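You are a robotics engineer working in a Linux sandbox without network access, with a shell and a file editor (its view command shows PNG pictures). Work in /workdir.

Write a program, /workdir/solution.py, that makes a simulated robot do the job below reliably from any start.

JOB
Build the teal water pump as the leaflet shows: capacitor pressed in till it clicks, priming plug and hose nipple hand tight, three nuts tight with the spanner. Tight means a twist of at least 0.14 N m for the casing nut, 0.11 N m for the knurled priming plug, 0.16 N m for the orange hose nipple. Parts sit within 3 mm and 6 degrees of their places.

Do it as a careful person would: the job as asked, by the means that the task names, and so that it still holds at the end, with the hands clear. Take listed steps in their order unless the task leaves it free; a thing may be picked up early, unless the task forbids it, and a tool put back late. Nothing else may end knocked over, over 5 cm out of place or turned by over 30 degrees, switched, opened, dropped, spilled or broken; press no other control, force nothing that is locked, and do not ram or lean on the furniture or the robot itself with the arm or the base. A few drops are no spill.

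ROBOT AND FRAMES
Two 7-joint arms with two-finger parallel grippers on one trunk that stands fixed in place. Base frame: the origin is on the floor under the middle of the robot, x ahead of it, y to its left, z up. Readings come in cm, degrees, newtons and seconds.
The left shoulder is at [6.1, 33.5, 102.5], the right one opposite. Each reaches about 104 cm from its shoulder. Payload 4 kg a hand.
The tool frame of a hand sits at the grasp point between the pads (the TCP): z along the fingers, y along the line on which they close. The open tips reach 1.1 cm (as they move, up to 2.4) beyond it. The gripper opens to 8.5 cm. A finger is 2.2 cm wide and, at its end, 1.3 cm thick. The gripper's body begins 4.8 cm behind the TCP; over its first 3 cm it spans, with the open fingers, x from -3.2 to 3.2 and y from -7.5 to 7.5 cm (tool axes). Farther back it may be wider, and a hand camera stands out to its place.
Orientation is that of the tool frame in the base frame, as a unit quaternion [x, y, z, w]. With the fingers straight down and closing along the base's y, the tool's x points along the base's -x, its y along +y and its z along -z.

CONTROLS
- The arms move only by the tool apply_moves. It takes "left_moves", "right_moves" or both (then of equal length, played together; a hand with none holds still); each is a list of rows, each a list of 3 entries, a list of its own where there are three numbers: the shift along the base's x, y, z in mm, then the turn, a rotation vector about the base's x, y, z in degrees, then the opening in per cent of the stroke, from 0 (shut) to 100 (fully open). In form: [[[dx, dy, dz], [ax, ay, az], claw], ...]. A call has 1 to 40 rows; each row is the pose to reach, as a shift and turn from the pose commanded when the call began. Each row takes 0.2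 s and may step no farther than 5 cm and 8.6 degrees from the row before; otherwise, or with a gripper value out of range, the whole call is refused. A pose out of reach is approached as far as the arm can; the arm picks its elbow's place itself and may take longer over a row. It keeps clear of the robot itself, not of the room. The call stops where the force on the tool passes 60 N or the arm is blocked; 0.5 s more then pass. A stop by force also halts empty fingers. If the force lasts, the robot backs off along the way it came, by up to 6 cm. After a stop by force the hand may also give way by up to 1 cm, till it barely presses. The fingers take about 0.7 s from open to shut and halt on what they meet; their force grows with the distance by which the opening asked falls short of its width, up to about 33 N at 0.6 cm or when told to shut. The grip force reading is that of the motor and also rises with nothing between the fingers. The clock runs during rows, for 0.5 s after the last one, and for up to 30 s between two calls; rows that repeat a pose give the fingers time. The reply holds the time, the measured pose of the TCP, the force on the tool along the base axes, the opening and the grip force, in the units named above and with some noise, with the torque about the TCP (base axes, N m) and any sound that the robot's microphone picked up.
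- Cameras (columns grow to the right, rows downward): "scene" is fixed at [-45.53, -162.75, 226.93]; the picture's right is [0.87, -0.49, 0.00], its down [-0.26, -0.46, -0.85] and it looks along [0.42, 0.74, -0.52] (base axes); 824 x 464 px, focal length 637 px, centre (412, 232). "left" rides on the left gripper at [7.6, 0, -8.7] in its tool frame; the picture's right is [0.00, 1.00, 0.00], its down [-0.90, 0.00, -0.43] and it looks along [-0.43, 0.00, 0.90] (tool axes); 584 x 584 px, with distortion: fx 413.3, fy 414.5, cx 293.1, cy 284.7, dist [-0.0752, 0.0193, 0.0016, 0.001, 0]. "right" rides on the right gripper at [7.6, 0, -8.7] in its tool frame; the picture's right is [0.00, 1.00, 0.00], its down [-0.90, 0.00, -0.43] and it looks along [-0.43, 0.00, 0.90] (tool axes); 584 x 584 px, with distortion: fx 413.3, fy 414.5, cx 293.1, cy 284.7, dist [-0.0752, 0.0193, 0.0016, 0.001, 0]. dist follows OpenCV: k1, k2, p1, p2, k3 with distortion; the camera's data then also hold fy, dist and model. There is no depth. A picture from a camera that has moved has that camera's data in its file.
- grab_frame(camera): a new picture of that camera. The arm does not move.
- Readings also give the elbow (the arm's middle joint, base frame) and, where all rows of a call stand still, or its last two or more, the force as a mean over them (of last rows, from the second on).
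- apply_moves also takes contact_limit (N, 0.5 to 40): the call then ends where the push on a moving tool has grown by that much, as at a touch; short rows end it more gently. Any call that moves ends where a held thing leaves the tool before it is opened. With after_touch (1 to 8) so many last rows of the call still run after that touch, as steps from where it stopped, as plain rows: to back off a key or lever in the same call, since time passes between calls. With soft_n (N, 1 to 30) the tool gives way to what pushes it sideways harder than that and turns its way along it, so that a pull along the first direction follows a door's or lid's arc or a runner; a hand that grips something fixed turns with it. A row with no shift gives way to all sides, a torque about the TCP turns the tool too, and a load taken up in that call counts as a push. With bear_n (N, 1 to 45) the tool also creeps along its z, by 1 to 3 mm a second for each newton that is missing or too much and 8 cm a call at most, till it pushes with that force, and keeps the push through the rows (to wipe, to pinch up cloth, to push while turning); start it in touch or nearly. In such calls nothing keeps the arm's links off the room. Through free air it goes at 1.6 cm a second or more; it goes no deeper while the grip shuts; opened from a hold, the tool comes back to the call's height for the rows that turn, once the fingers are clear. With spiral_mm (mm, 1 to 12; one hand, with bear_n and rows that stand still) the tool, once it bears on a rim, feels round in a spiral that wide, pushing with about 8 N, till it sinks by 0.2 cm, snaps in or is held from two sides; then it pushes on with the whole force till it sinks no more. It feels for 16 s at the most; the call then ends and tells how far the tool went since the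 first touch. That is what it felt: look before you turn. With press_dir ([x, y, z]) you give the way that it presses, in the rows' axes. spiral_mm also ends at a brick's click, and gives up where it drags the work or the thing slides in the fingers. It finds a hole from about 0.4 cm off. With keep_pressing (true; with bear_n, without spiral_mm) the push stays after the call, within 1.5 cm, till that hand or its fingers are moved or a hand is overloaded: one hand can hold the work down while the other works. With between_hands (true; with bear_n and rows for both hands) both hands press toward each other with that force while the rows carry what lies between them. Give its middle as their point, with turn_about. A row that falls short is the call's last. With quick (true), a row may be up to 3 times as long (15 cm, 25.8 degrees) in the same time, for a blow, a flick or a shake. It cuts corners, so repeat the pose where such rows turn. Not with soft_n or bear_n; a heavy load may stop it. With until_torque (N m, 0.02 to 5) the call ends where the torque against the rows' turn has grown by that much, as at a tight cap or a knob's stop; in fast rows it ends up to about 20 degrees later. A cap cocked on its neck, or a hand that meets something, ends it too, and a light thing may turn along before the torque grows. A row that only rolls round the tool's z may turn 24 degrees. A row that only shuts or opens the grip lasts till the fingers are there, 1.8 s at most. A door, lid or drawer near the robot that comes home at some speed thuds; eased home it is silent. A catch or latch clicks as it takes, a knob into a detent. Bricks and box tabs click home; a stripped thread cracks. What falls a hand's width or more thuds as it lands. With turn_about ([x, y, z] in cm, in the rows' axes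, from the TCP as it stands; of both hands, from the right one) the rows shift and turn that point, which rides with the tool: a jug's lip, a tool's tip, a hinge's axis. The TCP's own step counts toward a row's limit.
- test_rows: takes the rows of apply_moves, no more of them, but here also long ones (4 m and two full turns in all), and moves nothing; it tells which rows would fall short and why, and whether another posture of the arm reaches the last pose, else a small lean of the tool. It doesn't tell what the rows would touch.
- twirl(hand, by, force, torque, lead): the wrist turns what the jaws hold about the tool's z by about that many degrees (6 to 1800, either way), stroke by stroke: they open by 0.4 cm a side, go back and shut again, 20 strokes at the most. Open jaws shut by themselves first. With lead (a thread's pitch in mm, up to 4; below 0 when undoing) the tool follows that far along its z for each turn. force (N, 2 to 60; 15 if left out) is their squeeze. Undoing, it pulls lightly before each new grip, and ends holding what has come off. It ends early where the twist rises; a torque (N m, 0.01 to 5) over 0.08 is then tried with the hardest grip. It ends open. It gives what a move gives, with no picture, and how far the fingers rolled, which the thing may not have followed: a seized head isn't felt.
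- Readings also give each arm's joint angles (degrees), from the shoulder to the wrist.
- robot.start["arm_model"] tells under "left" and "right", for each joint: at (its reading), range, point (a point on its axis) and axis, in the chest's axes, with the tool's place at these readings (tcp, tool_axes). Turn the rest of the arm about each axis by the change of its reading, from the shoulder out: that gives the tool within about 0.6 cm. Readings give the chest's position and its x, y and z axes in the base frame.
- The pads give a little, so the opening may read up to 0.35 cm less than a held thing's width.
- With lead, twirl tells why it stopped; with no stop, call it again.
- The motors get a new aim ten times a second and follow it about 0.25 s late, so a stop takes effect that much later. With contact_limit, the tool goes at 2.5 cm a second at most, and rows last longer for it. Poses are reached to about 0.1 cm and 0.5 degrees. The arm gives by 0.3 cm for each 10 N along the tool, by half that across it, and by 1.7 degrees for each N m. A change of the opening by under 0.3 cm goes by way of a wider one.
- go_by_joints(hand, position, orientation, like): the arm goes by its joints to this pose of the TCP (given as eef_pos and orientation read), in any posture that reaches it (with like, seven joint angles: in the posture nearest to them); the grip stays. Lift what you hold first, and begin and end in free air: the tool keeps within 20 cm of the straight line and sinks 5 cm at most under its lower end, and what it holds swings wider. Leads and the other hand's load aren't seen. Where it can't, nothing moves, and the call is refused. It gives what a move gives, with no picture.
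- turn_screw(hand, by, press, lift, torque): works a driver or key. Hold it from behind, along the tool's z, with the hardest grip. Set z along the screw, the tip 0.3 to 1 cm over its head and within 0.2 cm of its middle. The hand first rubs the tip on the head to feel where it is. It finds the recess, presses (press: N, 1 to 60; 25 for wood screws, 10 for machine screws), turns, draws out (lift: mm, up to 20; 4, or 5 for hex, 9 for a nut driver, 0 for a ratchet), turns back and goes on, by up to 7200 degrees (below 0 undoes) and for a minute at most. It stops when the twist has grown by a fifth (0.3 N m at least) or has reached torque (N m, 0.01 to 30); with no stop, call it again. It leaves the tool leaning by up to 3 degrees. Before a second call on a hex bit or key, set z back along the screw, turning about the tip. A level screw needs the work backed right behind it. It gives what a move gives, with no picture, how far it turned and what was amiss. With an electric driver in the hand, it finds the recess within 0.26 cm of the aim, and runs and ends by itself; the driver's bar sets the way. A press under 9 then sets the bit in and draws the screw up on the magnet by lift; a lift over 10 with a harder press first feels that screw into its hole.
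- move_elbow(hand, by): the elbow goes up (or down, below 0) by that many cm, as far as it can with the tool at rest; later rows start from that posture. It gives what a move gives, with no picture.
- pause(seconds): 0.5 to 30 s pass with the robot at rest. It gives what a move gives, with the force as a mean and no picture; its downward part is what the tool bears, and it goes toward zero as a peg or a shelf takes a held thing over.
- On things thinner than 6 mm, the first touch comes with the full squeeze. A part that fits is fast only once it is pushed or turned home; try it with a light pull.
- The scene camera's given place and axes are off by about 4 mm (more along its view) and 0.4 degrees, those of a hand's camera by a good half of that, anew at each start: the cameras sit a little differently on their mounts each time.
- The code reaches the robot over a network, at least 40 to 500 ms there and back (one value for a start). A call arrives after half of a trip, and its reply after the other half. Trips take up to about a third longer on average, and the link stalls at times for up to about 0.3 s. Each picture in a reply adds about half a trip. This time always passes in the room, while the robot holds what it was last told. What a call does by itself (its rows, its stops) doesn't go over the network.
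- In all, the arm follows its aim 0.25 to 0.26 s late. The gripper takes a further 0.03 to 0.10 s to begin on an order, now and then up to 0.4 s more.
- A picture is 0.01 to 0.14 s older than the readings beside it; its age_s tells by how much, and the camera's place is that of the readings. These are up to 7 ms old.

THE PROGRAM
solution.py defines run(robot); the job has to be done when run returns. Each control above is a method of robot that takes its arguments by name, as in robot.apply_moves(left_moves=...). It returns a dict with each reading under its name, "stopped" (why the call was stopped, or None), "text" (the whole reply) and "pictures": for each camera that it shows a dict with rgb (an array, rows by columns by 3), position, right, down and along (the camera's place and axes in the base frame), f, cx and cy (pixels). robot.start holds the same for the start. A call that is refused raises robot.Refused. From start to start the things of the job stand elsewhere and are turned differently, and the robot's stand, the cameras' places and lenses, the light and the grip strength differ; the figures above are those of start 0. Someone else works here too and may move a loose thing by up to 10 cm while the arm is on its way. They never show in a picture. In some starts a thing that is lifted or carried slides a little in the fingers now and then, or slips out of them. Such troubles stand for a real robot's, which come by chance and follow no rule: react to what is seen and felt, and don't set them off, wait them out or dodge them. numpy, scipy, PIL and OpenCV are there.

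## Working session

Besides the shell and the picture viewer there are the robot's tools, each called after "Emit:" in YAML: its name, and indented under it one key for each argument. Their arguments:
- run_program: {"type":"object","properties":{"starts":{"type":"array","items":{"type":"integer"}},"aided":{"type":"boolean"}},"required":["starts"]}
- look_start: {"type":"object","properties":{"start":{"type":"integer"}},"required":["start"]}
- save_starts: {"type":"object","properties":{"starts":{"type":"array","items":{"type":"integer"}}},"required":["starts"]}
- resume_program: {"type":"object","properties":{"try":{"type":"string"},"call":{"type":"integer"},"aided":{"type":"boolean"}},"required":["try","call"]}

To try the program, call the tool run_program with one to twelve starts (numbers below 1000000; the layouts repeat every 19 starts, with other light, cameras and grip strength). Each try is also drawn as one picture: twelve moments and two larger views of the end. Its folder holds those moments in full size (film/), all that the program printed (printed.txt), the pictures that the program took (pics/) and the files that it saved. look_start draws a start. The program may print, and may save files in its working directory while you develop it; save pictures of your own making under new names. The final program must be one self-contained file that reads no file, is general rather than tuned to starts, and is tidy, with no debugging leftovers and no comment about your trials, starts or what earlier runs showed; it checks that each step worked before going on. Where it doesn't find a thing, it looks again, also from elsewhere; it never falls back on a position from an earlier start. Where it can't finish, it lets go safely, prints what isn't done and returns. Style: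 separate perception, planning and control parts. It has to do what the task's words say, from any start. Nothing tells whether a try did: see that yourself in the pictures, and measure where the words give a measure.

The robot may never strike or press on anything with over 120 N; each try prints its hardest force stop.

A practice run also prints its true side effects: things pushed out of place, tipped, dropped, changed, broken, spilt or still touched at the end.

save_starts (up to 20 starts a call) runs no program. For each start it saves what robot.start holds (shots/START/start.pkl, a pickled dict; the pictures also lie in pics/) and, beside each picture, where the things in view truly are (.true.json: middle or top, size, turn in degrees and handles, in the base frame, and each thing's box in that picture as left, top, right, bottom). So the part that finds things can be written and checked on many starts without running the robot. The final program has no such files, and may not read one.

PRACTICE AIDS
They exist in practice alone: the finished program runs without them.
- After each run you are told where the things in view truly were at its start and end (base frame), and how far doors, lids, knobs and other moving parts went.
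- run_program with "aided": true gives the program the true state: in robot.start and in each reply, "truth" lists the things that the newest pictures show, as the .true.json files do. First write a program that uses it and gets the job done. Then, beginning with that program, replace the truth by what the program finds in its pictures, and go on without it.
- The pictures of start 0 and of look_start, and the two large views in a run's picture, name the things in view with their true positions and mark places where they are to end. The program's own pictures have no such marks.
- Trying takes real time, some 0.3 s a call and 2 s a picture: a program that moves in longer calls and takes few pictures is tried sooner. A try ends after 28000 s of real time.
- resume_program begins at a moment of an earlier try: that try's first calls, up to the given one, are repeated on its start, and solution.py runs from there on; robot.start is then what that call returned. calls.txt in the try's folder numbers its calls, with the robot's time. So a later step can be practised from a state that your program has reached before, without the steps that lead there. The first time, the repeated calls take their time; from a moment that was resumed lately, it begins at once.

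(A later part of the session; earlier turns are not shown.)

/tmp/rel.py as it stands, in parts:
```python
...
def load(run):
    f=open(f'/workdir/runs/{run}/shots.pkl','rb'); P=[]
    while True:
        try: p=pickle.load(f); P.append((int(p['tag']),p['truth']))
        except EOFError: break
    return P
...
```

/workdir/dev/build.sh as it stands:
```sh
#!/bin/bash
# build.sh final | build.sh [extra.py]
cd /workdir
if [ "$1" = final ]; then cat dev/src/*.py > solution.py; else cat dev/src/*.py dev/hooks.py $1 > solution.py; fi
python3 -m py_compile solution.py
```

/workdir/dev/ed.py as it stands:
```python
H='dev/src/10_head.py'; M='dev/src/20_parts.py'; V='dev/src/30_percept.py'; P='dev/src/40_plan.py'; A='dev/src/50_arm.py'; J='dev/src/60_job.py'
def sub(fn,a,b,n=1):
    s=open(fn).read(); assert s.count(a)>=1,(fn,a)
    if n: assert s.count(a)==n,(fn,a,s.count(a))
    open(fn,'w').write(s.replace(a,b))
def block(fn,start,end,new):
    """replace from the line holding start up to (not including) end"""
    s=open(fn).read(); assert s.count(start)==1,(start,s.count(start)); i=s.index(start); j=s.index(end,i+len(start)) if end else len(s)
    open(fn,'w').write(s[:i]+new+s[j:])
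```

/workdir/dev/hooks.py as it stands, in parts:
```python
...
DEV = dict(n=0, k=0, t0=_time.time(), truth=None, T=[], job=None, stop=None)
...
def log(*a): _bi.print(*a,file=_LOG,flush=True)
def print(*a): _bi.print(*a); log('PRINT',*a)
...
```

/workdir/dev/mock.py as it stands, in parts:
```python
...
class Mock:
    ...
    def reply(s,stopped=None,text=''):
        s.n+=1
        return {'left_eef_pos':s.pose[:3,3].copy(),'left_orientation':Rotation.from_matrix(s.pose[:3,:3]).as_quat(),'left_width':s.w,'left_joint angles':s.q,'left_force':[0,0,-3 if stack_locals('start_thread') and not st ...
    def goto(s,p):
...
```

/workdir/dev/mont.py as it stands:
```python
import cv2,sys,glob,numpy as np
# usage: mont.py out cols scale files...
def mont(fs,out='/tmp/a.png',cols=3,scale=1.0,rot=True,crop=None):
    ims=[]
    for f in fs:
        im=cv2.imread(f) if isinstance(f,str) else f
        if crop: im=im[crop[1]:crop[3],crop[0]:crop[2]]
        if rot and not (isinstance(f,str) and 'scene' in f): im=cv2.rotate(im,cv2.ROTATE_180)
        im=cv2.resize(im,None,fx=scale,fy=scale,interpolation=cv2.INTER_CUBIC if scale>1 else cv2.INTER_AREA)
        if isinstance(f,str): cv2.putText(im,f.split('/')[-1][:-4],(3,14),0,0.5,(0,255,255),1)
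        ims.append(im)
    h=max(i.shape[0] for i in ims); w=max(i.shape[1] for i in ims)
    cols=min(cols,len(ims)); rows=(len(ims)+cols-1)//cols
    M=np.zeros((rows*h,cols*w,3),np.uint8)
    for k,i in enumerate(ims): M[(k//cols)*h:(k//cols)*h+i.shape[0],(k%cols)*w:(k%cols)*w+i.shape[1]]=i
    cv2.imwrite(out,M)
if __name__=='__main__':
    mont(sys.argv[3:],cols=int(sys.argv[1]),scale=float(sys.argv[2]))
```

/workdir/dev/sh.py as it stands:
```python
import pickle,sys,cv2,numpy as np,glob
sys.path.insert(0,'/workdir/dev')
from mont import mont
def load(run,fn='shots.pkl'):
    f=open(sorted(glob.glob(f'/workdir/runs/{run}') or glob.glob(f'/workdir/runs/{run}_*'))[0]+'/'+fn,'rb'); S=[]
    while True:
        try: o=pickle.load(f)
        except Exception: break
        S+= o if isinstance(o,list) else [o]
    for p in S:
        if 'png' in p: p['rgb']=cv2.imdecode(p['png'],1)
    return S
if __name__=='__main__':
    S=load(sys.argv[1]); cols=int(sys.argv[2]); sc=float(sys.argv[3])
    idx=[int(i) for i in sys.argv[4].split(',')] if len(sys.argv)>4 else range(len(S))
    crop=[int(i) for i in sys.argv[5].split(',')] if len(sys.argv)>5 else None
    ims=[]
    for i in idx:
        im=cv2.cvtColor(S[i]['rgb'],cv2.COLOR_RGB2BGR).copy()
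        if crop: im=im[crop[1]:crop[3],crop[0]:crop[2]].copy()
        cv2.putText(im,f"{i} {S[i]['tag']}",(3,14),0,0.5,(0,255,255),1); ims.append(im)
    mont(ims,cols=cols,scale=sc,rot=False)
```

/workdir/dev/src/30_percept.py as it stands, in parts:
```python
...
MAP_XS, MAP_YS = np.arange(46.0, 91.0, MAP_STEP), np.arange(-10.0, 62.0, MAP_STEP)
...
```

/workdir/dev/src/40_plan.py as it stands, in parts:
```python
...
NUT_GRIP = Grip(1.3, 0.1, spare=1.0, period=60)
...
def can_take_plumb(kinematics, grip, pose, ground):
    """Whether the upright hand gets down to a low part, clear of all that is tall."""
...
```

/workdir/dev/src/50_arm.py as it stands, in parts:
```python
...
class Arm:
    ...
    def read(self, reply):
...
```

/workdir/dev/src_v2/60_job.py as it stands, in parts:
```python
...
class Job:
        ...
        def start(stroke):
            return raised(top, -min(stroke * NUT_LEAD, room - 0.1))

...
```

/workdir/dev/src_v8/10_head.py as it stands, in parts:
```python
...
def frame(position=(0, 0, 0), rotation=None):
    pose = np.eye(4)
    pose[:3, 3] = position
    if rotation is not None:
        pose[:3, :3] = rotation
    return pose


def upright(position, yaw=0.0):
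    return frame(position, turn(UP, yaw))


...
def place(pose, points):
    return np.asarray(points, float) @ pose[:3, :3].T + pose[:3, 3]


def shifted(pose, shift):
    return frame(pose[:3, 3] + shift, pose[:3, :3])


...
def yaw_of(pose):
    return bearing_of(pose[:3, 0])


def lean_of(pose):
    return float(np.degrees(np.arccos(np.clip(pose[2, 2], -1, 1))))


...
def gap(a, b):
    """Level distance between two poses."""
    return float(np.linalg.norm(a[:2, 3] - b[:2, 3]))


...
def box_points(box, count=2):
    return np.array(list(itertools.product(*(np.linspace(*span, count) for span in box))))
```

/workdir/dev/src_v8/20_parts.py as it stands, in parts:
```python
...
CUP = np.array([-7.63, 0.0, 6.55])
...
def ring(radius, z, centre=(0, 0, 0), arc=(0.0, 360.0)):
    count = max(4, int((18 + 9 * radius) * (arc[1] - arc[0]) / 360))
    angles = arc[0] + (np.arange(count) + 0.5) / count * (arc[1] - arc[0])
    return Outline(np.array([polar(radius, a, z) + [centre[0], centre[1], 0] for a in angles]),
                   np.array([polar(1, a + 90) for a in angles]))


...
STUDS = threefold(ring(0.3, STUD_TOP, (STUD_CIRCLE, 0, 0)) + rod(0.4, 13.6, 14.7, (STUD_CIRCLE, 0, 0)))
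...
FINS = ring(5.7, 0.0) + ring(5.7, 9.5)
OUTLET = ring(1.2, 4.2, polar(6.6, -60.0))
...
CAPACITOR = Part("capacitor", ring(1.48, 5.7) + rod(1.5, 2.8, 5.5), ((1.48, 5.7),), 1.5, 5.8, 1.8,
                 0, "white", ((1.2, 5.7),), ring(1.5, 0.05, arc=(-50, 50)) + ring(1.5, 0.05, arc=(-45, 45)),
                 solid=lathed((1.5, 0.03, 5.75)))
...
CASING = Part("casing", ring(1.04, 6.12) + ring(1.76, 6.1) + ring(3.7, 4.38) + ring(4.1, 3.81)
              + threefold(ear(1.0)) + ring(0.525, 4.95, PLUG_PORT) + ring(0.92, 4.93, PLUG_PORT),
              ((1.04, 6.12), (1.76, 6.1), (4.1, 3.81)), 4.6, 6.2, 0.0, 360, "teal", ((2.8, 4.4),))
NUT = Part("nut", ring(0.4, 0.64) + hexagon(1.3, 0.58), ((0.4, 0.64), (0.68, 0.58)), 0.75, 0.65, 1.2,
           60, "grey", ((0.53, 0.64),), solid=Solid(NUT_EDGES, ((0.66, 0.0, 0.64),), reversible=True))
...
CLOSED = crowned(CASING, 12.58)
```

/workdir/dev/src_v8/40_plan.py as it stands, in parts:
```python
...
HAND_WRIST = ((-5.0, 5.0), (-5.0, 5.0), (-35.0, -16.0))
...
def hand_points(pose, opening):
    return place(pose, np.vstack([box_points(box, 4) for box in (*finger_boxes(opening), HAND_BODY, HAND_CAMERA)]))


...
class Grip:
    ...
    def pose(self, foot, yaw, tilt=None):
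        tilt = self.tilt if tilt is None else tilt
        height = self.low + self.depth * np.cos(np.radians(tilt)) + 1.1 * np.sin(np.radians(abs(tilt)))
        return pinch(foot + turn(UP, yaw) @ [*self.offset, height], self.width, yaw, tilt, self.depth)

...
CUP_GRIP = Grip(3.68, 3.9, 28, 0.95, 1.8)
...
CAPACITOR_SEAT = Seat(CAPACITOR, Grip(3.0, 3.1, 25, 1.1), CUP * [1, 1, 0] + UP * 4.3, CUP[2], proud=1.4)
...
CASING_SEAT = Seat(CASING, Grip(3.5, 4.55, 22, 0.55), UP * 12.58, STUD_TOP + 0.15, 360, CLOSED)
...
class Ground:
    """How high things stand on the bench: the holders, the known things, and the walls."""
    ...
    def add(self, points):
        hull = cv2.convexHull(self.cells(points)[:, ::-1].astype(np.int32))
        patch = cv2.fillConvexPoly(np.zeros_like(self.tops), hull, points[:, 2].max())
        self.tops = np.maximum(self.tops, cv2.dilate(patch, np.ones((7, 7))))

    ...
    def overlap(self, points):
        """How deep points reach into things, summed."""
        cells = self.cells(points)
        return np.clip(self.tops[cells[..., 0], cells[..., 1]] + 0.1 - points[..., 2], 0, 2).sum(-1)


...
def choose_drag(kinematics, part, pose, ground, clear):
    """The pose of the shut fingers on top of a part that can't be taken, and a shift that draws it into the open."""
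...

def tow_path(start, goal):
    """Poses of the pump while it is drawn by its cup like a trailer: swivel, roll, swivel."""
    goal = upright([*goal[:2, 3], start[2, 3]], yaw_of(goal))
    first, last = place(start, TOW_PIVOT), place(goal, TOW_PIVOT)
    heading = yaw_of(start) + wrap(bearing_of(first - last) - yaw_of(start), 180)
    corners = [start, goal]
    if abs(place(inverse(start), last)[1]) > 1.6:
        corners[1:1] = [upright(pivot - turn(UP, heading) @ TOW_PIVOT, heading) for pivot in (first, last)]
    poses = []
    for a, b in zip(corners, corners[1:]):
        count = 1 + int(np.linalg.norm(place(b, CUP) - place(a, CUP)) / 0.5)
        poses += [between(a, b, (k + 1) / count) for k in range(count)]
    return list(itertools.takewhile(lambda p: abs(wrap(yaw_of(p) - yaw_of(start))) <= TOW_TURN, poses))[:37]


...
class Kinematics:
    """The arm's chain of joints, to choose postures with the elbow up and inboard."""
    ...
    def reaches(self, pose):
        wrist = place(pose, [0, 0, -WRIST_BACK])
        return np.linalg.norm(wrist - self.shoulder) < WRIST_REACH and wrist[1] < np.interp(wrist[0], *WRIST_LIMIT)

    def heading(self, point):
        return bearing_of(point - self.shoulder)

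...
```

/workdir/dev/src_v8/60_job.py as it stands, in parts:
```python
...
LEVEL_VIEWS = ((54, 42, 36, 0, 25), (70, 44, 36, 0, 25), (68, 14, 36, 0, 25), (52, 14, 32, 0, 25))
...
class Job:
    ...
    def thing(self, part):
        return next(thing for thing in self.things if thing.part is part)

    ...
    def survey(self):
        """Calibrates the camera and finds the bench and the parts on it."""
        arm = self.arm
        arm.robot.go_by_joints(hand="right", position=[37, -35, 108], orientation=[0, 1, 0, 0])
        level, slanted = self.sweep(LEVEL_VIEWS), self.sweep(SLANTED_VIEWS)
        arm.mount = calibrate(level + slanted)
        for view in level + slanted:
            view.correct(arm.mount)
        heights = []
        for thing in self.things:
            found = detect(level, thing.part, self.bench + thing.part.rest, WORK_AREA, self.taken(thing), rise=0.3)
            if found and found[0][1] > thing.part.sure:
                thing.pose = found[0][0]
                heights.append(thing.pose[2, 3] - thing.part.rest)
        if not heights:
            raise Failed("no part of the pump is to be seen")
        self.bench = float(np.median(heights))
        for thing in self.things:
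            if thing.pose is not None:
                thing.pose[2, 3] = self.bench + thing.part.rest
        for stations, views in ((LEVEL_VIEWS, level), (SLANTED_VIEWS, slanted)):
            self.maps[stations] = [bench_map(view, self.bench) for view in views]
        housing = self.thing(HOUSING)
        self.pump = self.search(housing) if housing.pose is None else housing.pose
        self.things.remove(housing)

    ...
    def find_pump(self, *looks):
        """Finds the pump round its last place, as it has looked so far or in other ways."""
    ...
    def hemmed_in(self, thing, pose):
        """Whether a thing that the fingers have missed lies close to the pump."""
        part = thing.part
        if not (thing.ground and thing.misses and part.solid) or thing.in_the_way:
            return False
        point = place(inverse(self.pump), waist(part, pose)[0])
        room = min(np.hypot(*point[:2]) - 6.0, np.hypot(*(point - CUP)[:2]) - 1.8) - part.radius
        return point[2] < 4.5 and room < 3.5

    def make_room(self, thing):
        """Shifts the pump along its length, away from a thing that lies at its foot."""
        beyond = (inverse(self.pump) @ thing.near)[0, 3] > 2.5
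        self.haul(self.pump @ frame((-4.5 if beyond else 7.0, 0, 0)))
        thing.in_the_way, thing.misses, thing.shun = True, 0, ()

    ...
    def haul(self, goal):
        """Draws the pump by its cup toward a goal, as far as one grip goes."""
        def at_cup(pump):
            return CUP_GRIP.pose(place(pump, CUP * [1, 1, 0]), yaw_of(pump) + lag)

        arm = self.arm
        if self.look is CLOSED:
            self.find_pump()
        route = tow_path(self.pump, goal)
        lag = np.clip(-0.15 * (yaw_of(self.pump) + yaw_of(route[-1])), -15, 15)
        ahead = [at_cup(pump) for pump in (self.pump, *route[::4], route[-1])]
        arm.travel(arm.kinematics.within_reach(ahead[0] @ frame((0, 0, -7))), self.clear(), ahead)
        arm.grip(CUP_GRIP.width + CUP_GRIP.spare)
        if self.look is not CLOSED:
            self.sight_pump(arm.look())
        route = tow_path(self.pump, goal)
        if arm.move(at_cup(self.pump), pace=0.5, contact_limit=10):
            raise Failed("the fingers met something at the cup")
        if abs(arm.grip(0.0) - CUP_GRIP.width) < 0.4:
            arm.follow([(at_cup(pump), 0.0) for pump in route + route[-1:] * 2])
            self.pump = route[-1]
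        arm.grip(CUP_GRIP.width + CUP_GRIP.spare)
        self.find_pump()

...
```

```bash
cd /workdir; python3 - <<'E'
import re,glob
for f in sorted(glob.glob('runs/0[23]*/log.txt')):
    if f<'runs/024': continue
    z=None
    for l in open(f):
        m=re.match(r'#(\d+) (\w+) (.*?) t[\d.]+ -> \[([-\d.]+),([-\d.]+),([-\d.]+)\] y([-\d.]+) l([\d.]+)',l)
        if not m: continue
        c=re.match(r'\[\d+\] \[([-\d.]+),([-\d.]+),([-\d.]+)\]',m[3])
        if c and z and 'contact' not in l and float(c[3])>31 and z+float(c[3])/10-float(m[6])>1.2: print(f[5:-8],'from',z,re.sub(r'T\[.*?\]','',l[:210].strip()))
        z=float(m[6])
E
dev/build.sh final && python3 dev/mock.py 1 2>&1 | tail -5
```

```text
024_start1 from 78.33 #113 apply [3] [0.0,0.0,40.0] r0.0 c56  t266.7 -> [56.22,42.76,80.55] y0.5 l1.2 F[-0.3,0.6,0.2]  w4.74 g0.0 e33
024_start7 from 78.35 #118 apply [3] [0.0,0.0,40.0] r0.0 c56  t227.5 -> [56.17,43.29,80.78] y-0.1 l1.0 F[0.2,-0.7,0.4]  w4.79 g0.1 e34
025_start10 from 80.68 #250 apply [3] [0.0,0.0,40.0] r0.0 c0  t442.4 -> [55.92,41.49,80.68] y0.1 l0.0 F[0.5,0.5,0.4]  w0.03 g36.5 e34 stopped in row 1 (left hand): the held thing left the tool; the commanded pose i
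025_start9 from 91.34 #429 apply [3] [0.0,0.0,40.0] r0.0 c11  t942.9 -> [73.84,41.01,92.28] y89.6 l0.3 F[-0.4,-0.1,-0.9]  w0.9 g0.0 e32 stopped in row 3 (left hand): the held thing left the tool; the commanded pose
027_start1 from 91.35 #358 apply [3] [0.0,0.0,40.0] r0.0 c0  t833.5 -> [72.61,30.53,91.97] y-64.5 l1.1 F[-1.0,-0.5,0.2]  w0.01 g28.5 e31 stopped in row 2 (left hand): the held thing left the tool; the commanded po
029_start2 from 79.95 #295 apply [7] [1.2,0.5,196.4] r0.2 c0  t671.8 -> [57.09,24.14,95.39] y-167.9 l35.8 F[-1.5,-0.3,3.4]  w0.0 g32.6 e28 stopped in row 7 (left hand): the held thing left the tool; the commanded
030_start19 from 81.63 #951 apply [3] [0.0,0.0,40.0] r0.0 c0  t2129.2 -> [68.34,19.94,81.6] y0.2 l0.3 F[-0.9,0.2,0.5]  w0.01 g26.0 e25 stopped in row 1 (left hand): the held thing left the tool; the commanded pose is
030_start27 from 89.76 #883 apply [3] [0.0,0.0,40.0] r0.0 c0  t2005.2 -> [57.81,39.61,92.47] y-23.4 l1.8 F[3.5,-1.1,-19.5]  w1.37 g39.0 e34
031_start7 from 95.19 #497 apply [2] [0.0,0.0,40.0] r0.0 c14  t1031.5 -> [69.9,35.69,96.02] y-0.1 l0.1 F[0.4,0.1,0.5]  w1.17 g0.1 e33
033_start36 from 82.36 #319 apply [6] [-35.9,17.9,167.6] r0.1 c0  t609.7 -> [76.15,9.52,82.29] y27.6 l18.7 F[-0.7,1.6,-9.2]  w3.48 g35.7 e15 stopped in row 5 (left hand): the arm was blocked; the commanded pose is now
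  File "/workdir/dev/mock.py", line 82, in attempt
    def attempt(s,label,*a,**k): LABEL[0]=label; return super().attempt(label,*a,**k)
                                                        ~~~~~~~~~~~~~~~^^^^^^^^^^^^^^
  File "<string>", line 2043, in attempt
KeyError: 't'
```

```bash
cd /workdir; cat > /tmp/t1.py <<'E'
exec(open('/workdir/dev/pt.py').read())
s=pickle.load(open('/workdir/shots/17/start.pkl','rb'))
K=Kinematics(s['arm_model']['left'],np.array(s['chest position']))
mp=pickle.load(open('/workdir/runs/033_start45/maps.pkl','rb')); maps=[(i.astype(np.float32),c) for i,c in mp[LEVEL_VIEWS]]
pump=upright((70.1,35.6,74.1),-65)
bodies=[(FINS + STUDS + ring(1.5, 18.8)).points, CAPACITOR.body * [1.2, 1.2, 1] + CAPACITOR_SEAT.foot,np.r_[CASING.body, OUTLET.points] + CASING_SEAT.foot]
g=Ground(maps,maps,[place(pump,b) for b in bodies],74.1)
g.tops[:]=74.1; g.tops[MAP_XS > 88.0] = 170; g.tops[:, MAP_YS > 60.0]=170; g.tops[(MAP_XS>52)&(MAP_XS<61.2),:]=75.6
for b in bodies: g.add(place(pump,b))
print('   ',''.join('%3d'%y for y in range(54,17,-2)))
for x in range(84,53,-2):
    row=''
    for y in range(54,17,-2):
        p=upright((x,y,74.1),10)
        row+='  P' if gap(p,pump)<6.5 else '  .' if can_take_plumb(K,NUT_GRIP,p,g) else '  d'
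    print(x,row)
for xy in ((63.5,33.5),(62.5,36),(65.3,28.4),(63.3,25.5),(69.7,23.4),(78,36),(77,44),(71,44),(63,40),(82,20)):
    t0=time.time(); p=upright((*xy,74.1),10)
    try: h,sh=choose_drag(K,NUT,p,g,97)
    except Failed as e: print(xy,e); continue
    pts=np.vstack([hand_points(h,0),place(h,box_points(HAND_WRIST,5))])
    print(xy,'yaw %.0f tilt %.0f'%(yaw_of(h),180-lean_of(h)),np.round(sh,1),'overlap %.1f'%g.overlap(pts[pts[:,2]>76.6]),'low %.1f'%g.overlap(pts[pts[:,2]<76.6]),'then plumb',can_take_plumb(K,NUT_GRIP,shifted(p,sh),g),'%.1fs'%(time.time()-t0))
E
python3 /tmp/t1.py
```

```text
     54 52 50 48 46 44 42 40 38 36 34 32 30 28 26 24 22 20 18
84   d  d  d  d  d  d  d  d  d  d  d  d  d  d  d  d  d  d  d
82   d  d  d  d  d  d  d  d  d  d  d  d  d  d  d  d  d  d  d
80   d  d  d  d  d  d  d  d  d  d  d  d  d  d  d  d  d  d  d
78   d  d  d  d  d  d  d  d  d  d  d  d  d  d  d  d  d  d  d
76   d  d  d  .  .  d  d  d  P  P  P  d  d  d  .  .  .  .  .
74   .  .  .  .  .  d  d  P  P  P  P  P  d  d  d  .  .  .  .
72   .  .  .  .  d  d  d  P  P  P  P  P  P  d  d  .  .  .  .
70   .  .  .  .  d  d  P  P  P  P  P  P  P  d  d  .  .  .  .
68   .  .  .  d  d  d  d  P  P  P  P  P  P  d  d  .  .  .  .
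66   .  .  .  d  d  d  d  P  P  P  P  P  d  d  d  .  .  .  .
64   .  .  .  d  d  d  d  d  d  P  P  d  d  d  d  .  .  .  .
62   .  .  .  .  d  d  d  d  d  d  d  d  d  d  .  .  .  .  .
60   .  .  .  .  .  .  .  d  d  d  d  d  d  .  .  .  .  .  .
58   .  .  .  .  .  .  .  .  .  .  .  .  .  .  .  .  .  .  .
56   .  .  .  .  .  .  .  .  .  .  .  .  .  .  .  .  .  .  .
54   .  .  .  .  .  .  .  .  .  .  .  .  .  .  .  .  .  .  .
(63.5, 33.5) yaw 0 tilt 60 [-1.4 -7.9  0. ] overlap 20.0 low 32.0 then plumb True 1.3s
(62.5, 36) yaw 0 tilt 60 [1.4 7.9 0. ] overlap 16.0 low 12.8 then plumb False 1.1s
(65.3, 28.4) yaw 60 tilt 60 [ 1.4 -7.9  0. ] overlap 16.0 low 18.0 then plumb True 1.1s
(63.3, 25.5) yaw 0 tilt 35 [ 3.1 -2.6  0. ] overlap 0.0 low 0.0 then plumb True 1.6s
(69.7, 23.4) yaw 0 tilt 15 [4. 0. 0.] overlap 0.0 low 0.0 then plumb True 1.6s
(78, 36) yaw -60 tilt 15 [1.4 7.9 0. ] overlap 204.2 low 0.0 then plumb False 2.5s
(77, 44) yaw -30 tilt 35 [-3.1  2.6  0. ] overlap 0.0 low 0.0 then plumb True 2.7s
(71, 44) yaw 0 tilt 15 [4.  6.9 0. ] overlap 147.0 low 0.0 then plumb True 1.5s
(63, 40) yaw 30 tilt 60 [1.4 7.9 0. ] overlap 0.0 low 0.4 then plumb False 1.5s
(82, 20) yaw 0 tilt 35 [-7.5  2.7  0. ] overlap 0.0 low 0.0 then plumb True 4.3s
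```

```bash
cd /workdir; python3 - <<'E'
exec(open('dev/ed.py').read())
sub(P,'''def tow_path(start, goal):''','''def cup_hand(pump, heading):
    """The hand's pose on the pump's cup, for a tow with this mean heading."""
    return CUP_GRIP.pose(place(pump, CUP * [1, 1, 0]), yaw_of(pump) + np.clip(-0.3 * heading, -15, 15))


def tow_path(start, goal):''')
block(J,'''        def at_cup(pump):''','''        arm = self.arm
        if self.look is CLOSED:
            self.find_pump()
        route''','')
sub(J,'''        lag = np.clip(-0.15 * (yaw_of(self.pump) + yaw_of(route[-1])), -15, 15)
        ahead = [at_cup(pump) for''','''        heading = (yaw_of(self.pump) + yaw_of(route[-1])) / 2
        ahead = [cup_hand(pump, heading) for''')
sub(J,'at_cup(self.pump)','cup_hand(self.pump, heading)')
sub(J,'(at_cup(pump), 0.0)','(cup_hand(pump, heading), 0.0)')
sub(J,'''        self.haul(self.pump @ frame((-4.5 if beyond else 7.0, 0, 0)))
''','''        for shift in (-4.5, -3.5, -2.5, -1.5) if beyond else (7.0, 5.0):
            goal = self.pump @ frame((shift, 0, 0))
            if self.arm.kinematics.reaches(cup_hand(goal, yaw_of(goal))):
                self.haul(goal)
                break
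''')
sub(J,'''        """Whether a thing that the fingers have missed lies close to the pump."""
        part = thing.part
        if not (thing.ground and thing.misses and part.solid) or thing.in_the_way:''','''        """Whether a thing lies so close to the pump that the fingers have missed it, or are bound to."""
        part = thing.part
        if not (thing.ground and part.solid and (thing.misses or part is NUT)) or thing.in_the_way:''')
sub(J,'return point[2] < 4.5 and room < 3.5','return point[2] < 4.5 and room < (3.5 if thing.misses else 1.2)')
sub('dev/mock.py',"return {'left_eef_pos':s.pose","return {'t':s.n,'left_eef_pos':s.pose")
E
cat > dev/e.py <<'E'
DEV['limit']=7500
E
dev/build.sh final && python3 dev/mock.py 1 2>&1 | tail -3; grep -c " T [a-z]" runs/025_start1/log.txt runs/027_start0/log.txt runs/030_start19/log.txt; grep -n "limit" dev/hooks.py | head -5 | cut -c1-200; ls -l --time-style=full-iso runs/027_start0/log.txt runs/030_start19/log.txt runs/032_start37/log.txt; for r in 031_start4 029_start10 028_start*; do grep -h "^rss\|PRINT rss" runs/$r/printed.txt; done; ls runs | cut -c1-3 | uniq -c | tail -10
```

```text
start 1 15: The pump is built.
   calls 738 rows 3813 elbow 38.3 wrist (np.float64(55.3), 'fitting the casing') stretch (72.3, 'turning the nuts finger tight') [24.0, 24.0, 24.0, 3.0, 3.0] cpu 36
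runs/025_start1/log.txt:102
runs/027_start0/log.txt:127
runs/030_start19/log.txt:123
22:            if _time.time()-DEV['t0']>DEV.get('limit',1e9): raise _Stop()
168:def drills(robot,plan,seed,limit=2700,station=None):
173:        if _time.time()-DEV['t0']>limit: break
-rw-r--r-- 1 agent agent 177255 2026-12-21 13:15:49.133071463 +0000 runs/027_start0/log.txt
-rw-r--r-- 1 agent agent 203161 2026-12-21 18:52:00.515568082 +0000 runs/030_start19/log.txt
-rw-r--r-- 1 agent agent  56148 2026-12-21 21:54:10.864923178 +0000 runs/032_start37/log.txt
rss 418 real 2478 calls 583 t 1170.2 cpu 101
rss 427 real 2017 calls 1007 t 2217.9 cpu 303
rss 386 real 668 calls 451 t 856.7 cpu 47
rss 400 real 731 calls 498 t 998.8 cpu 47
rss 386 real 751 calls 482 t 1090.1 cpu 49
rss 391 real 637 calls 435 t 858.2 cpu 46
rss 411 real 695 calls 467 t 1001.2 cpu 46
rss 396 real 676 calls 465 t 892.8 cpu 46
rss 387 real 703 calls 478 t 907.1 cpu 48
rss 391 real 650 calls 441 t 860.9 cpu 45
rss 385 real 739 calls 473 t 1071.4 cpu 47
rss 410 real 738 calls 483 t 975.9 cpu 47
rss 388 real 731 calls 469 t 1043.5 cpu 49
      6 024
     10 025
      1 026
     10 027
     11 028
     12 029
     12 030
     12 031
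     12 032
     12 033
```

```bash
cd /workdir; dev/build.sh final && cp solution.py dev/final_v9.py; dev/build.sh dev/e.py; sed -n 1,38p dev/hooks.py | grep -n "truth" | cut -c1-220
```

```text
5:DEV = dict(n=0, k=0, t0=_time.time(), truth=None, T=[], job=None, stop=None)
24:                p = dict(r['pictures'][kw['camera']]); l = DEV['last']; tr=r.get('truth'); tr=tr['things'] if isinstance(tr,dict) else tr
25:                DEV['lasttruth']=tr; p.update(tcp=l['left_eef_pos'], quat=l['left_orientation'], width=l['left_width'], tag=str(DEV['n']), truth=tr, mount=DEV['job'].arm.mount)
32:                extra = ' | '.join(l for l in r['text'].split('\n') if not l.startswith(('t:', 'left_', 'right_', 'chest', 'left joints', 'truth','stops so far','hardest')))
```

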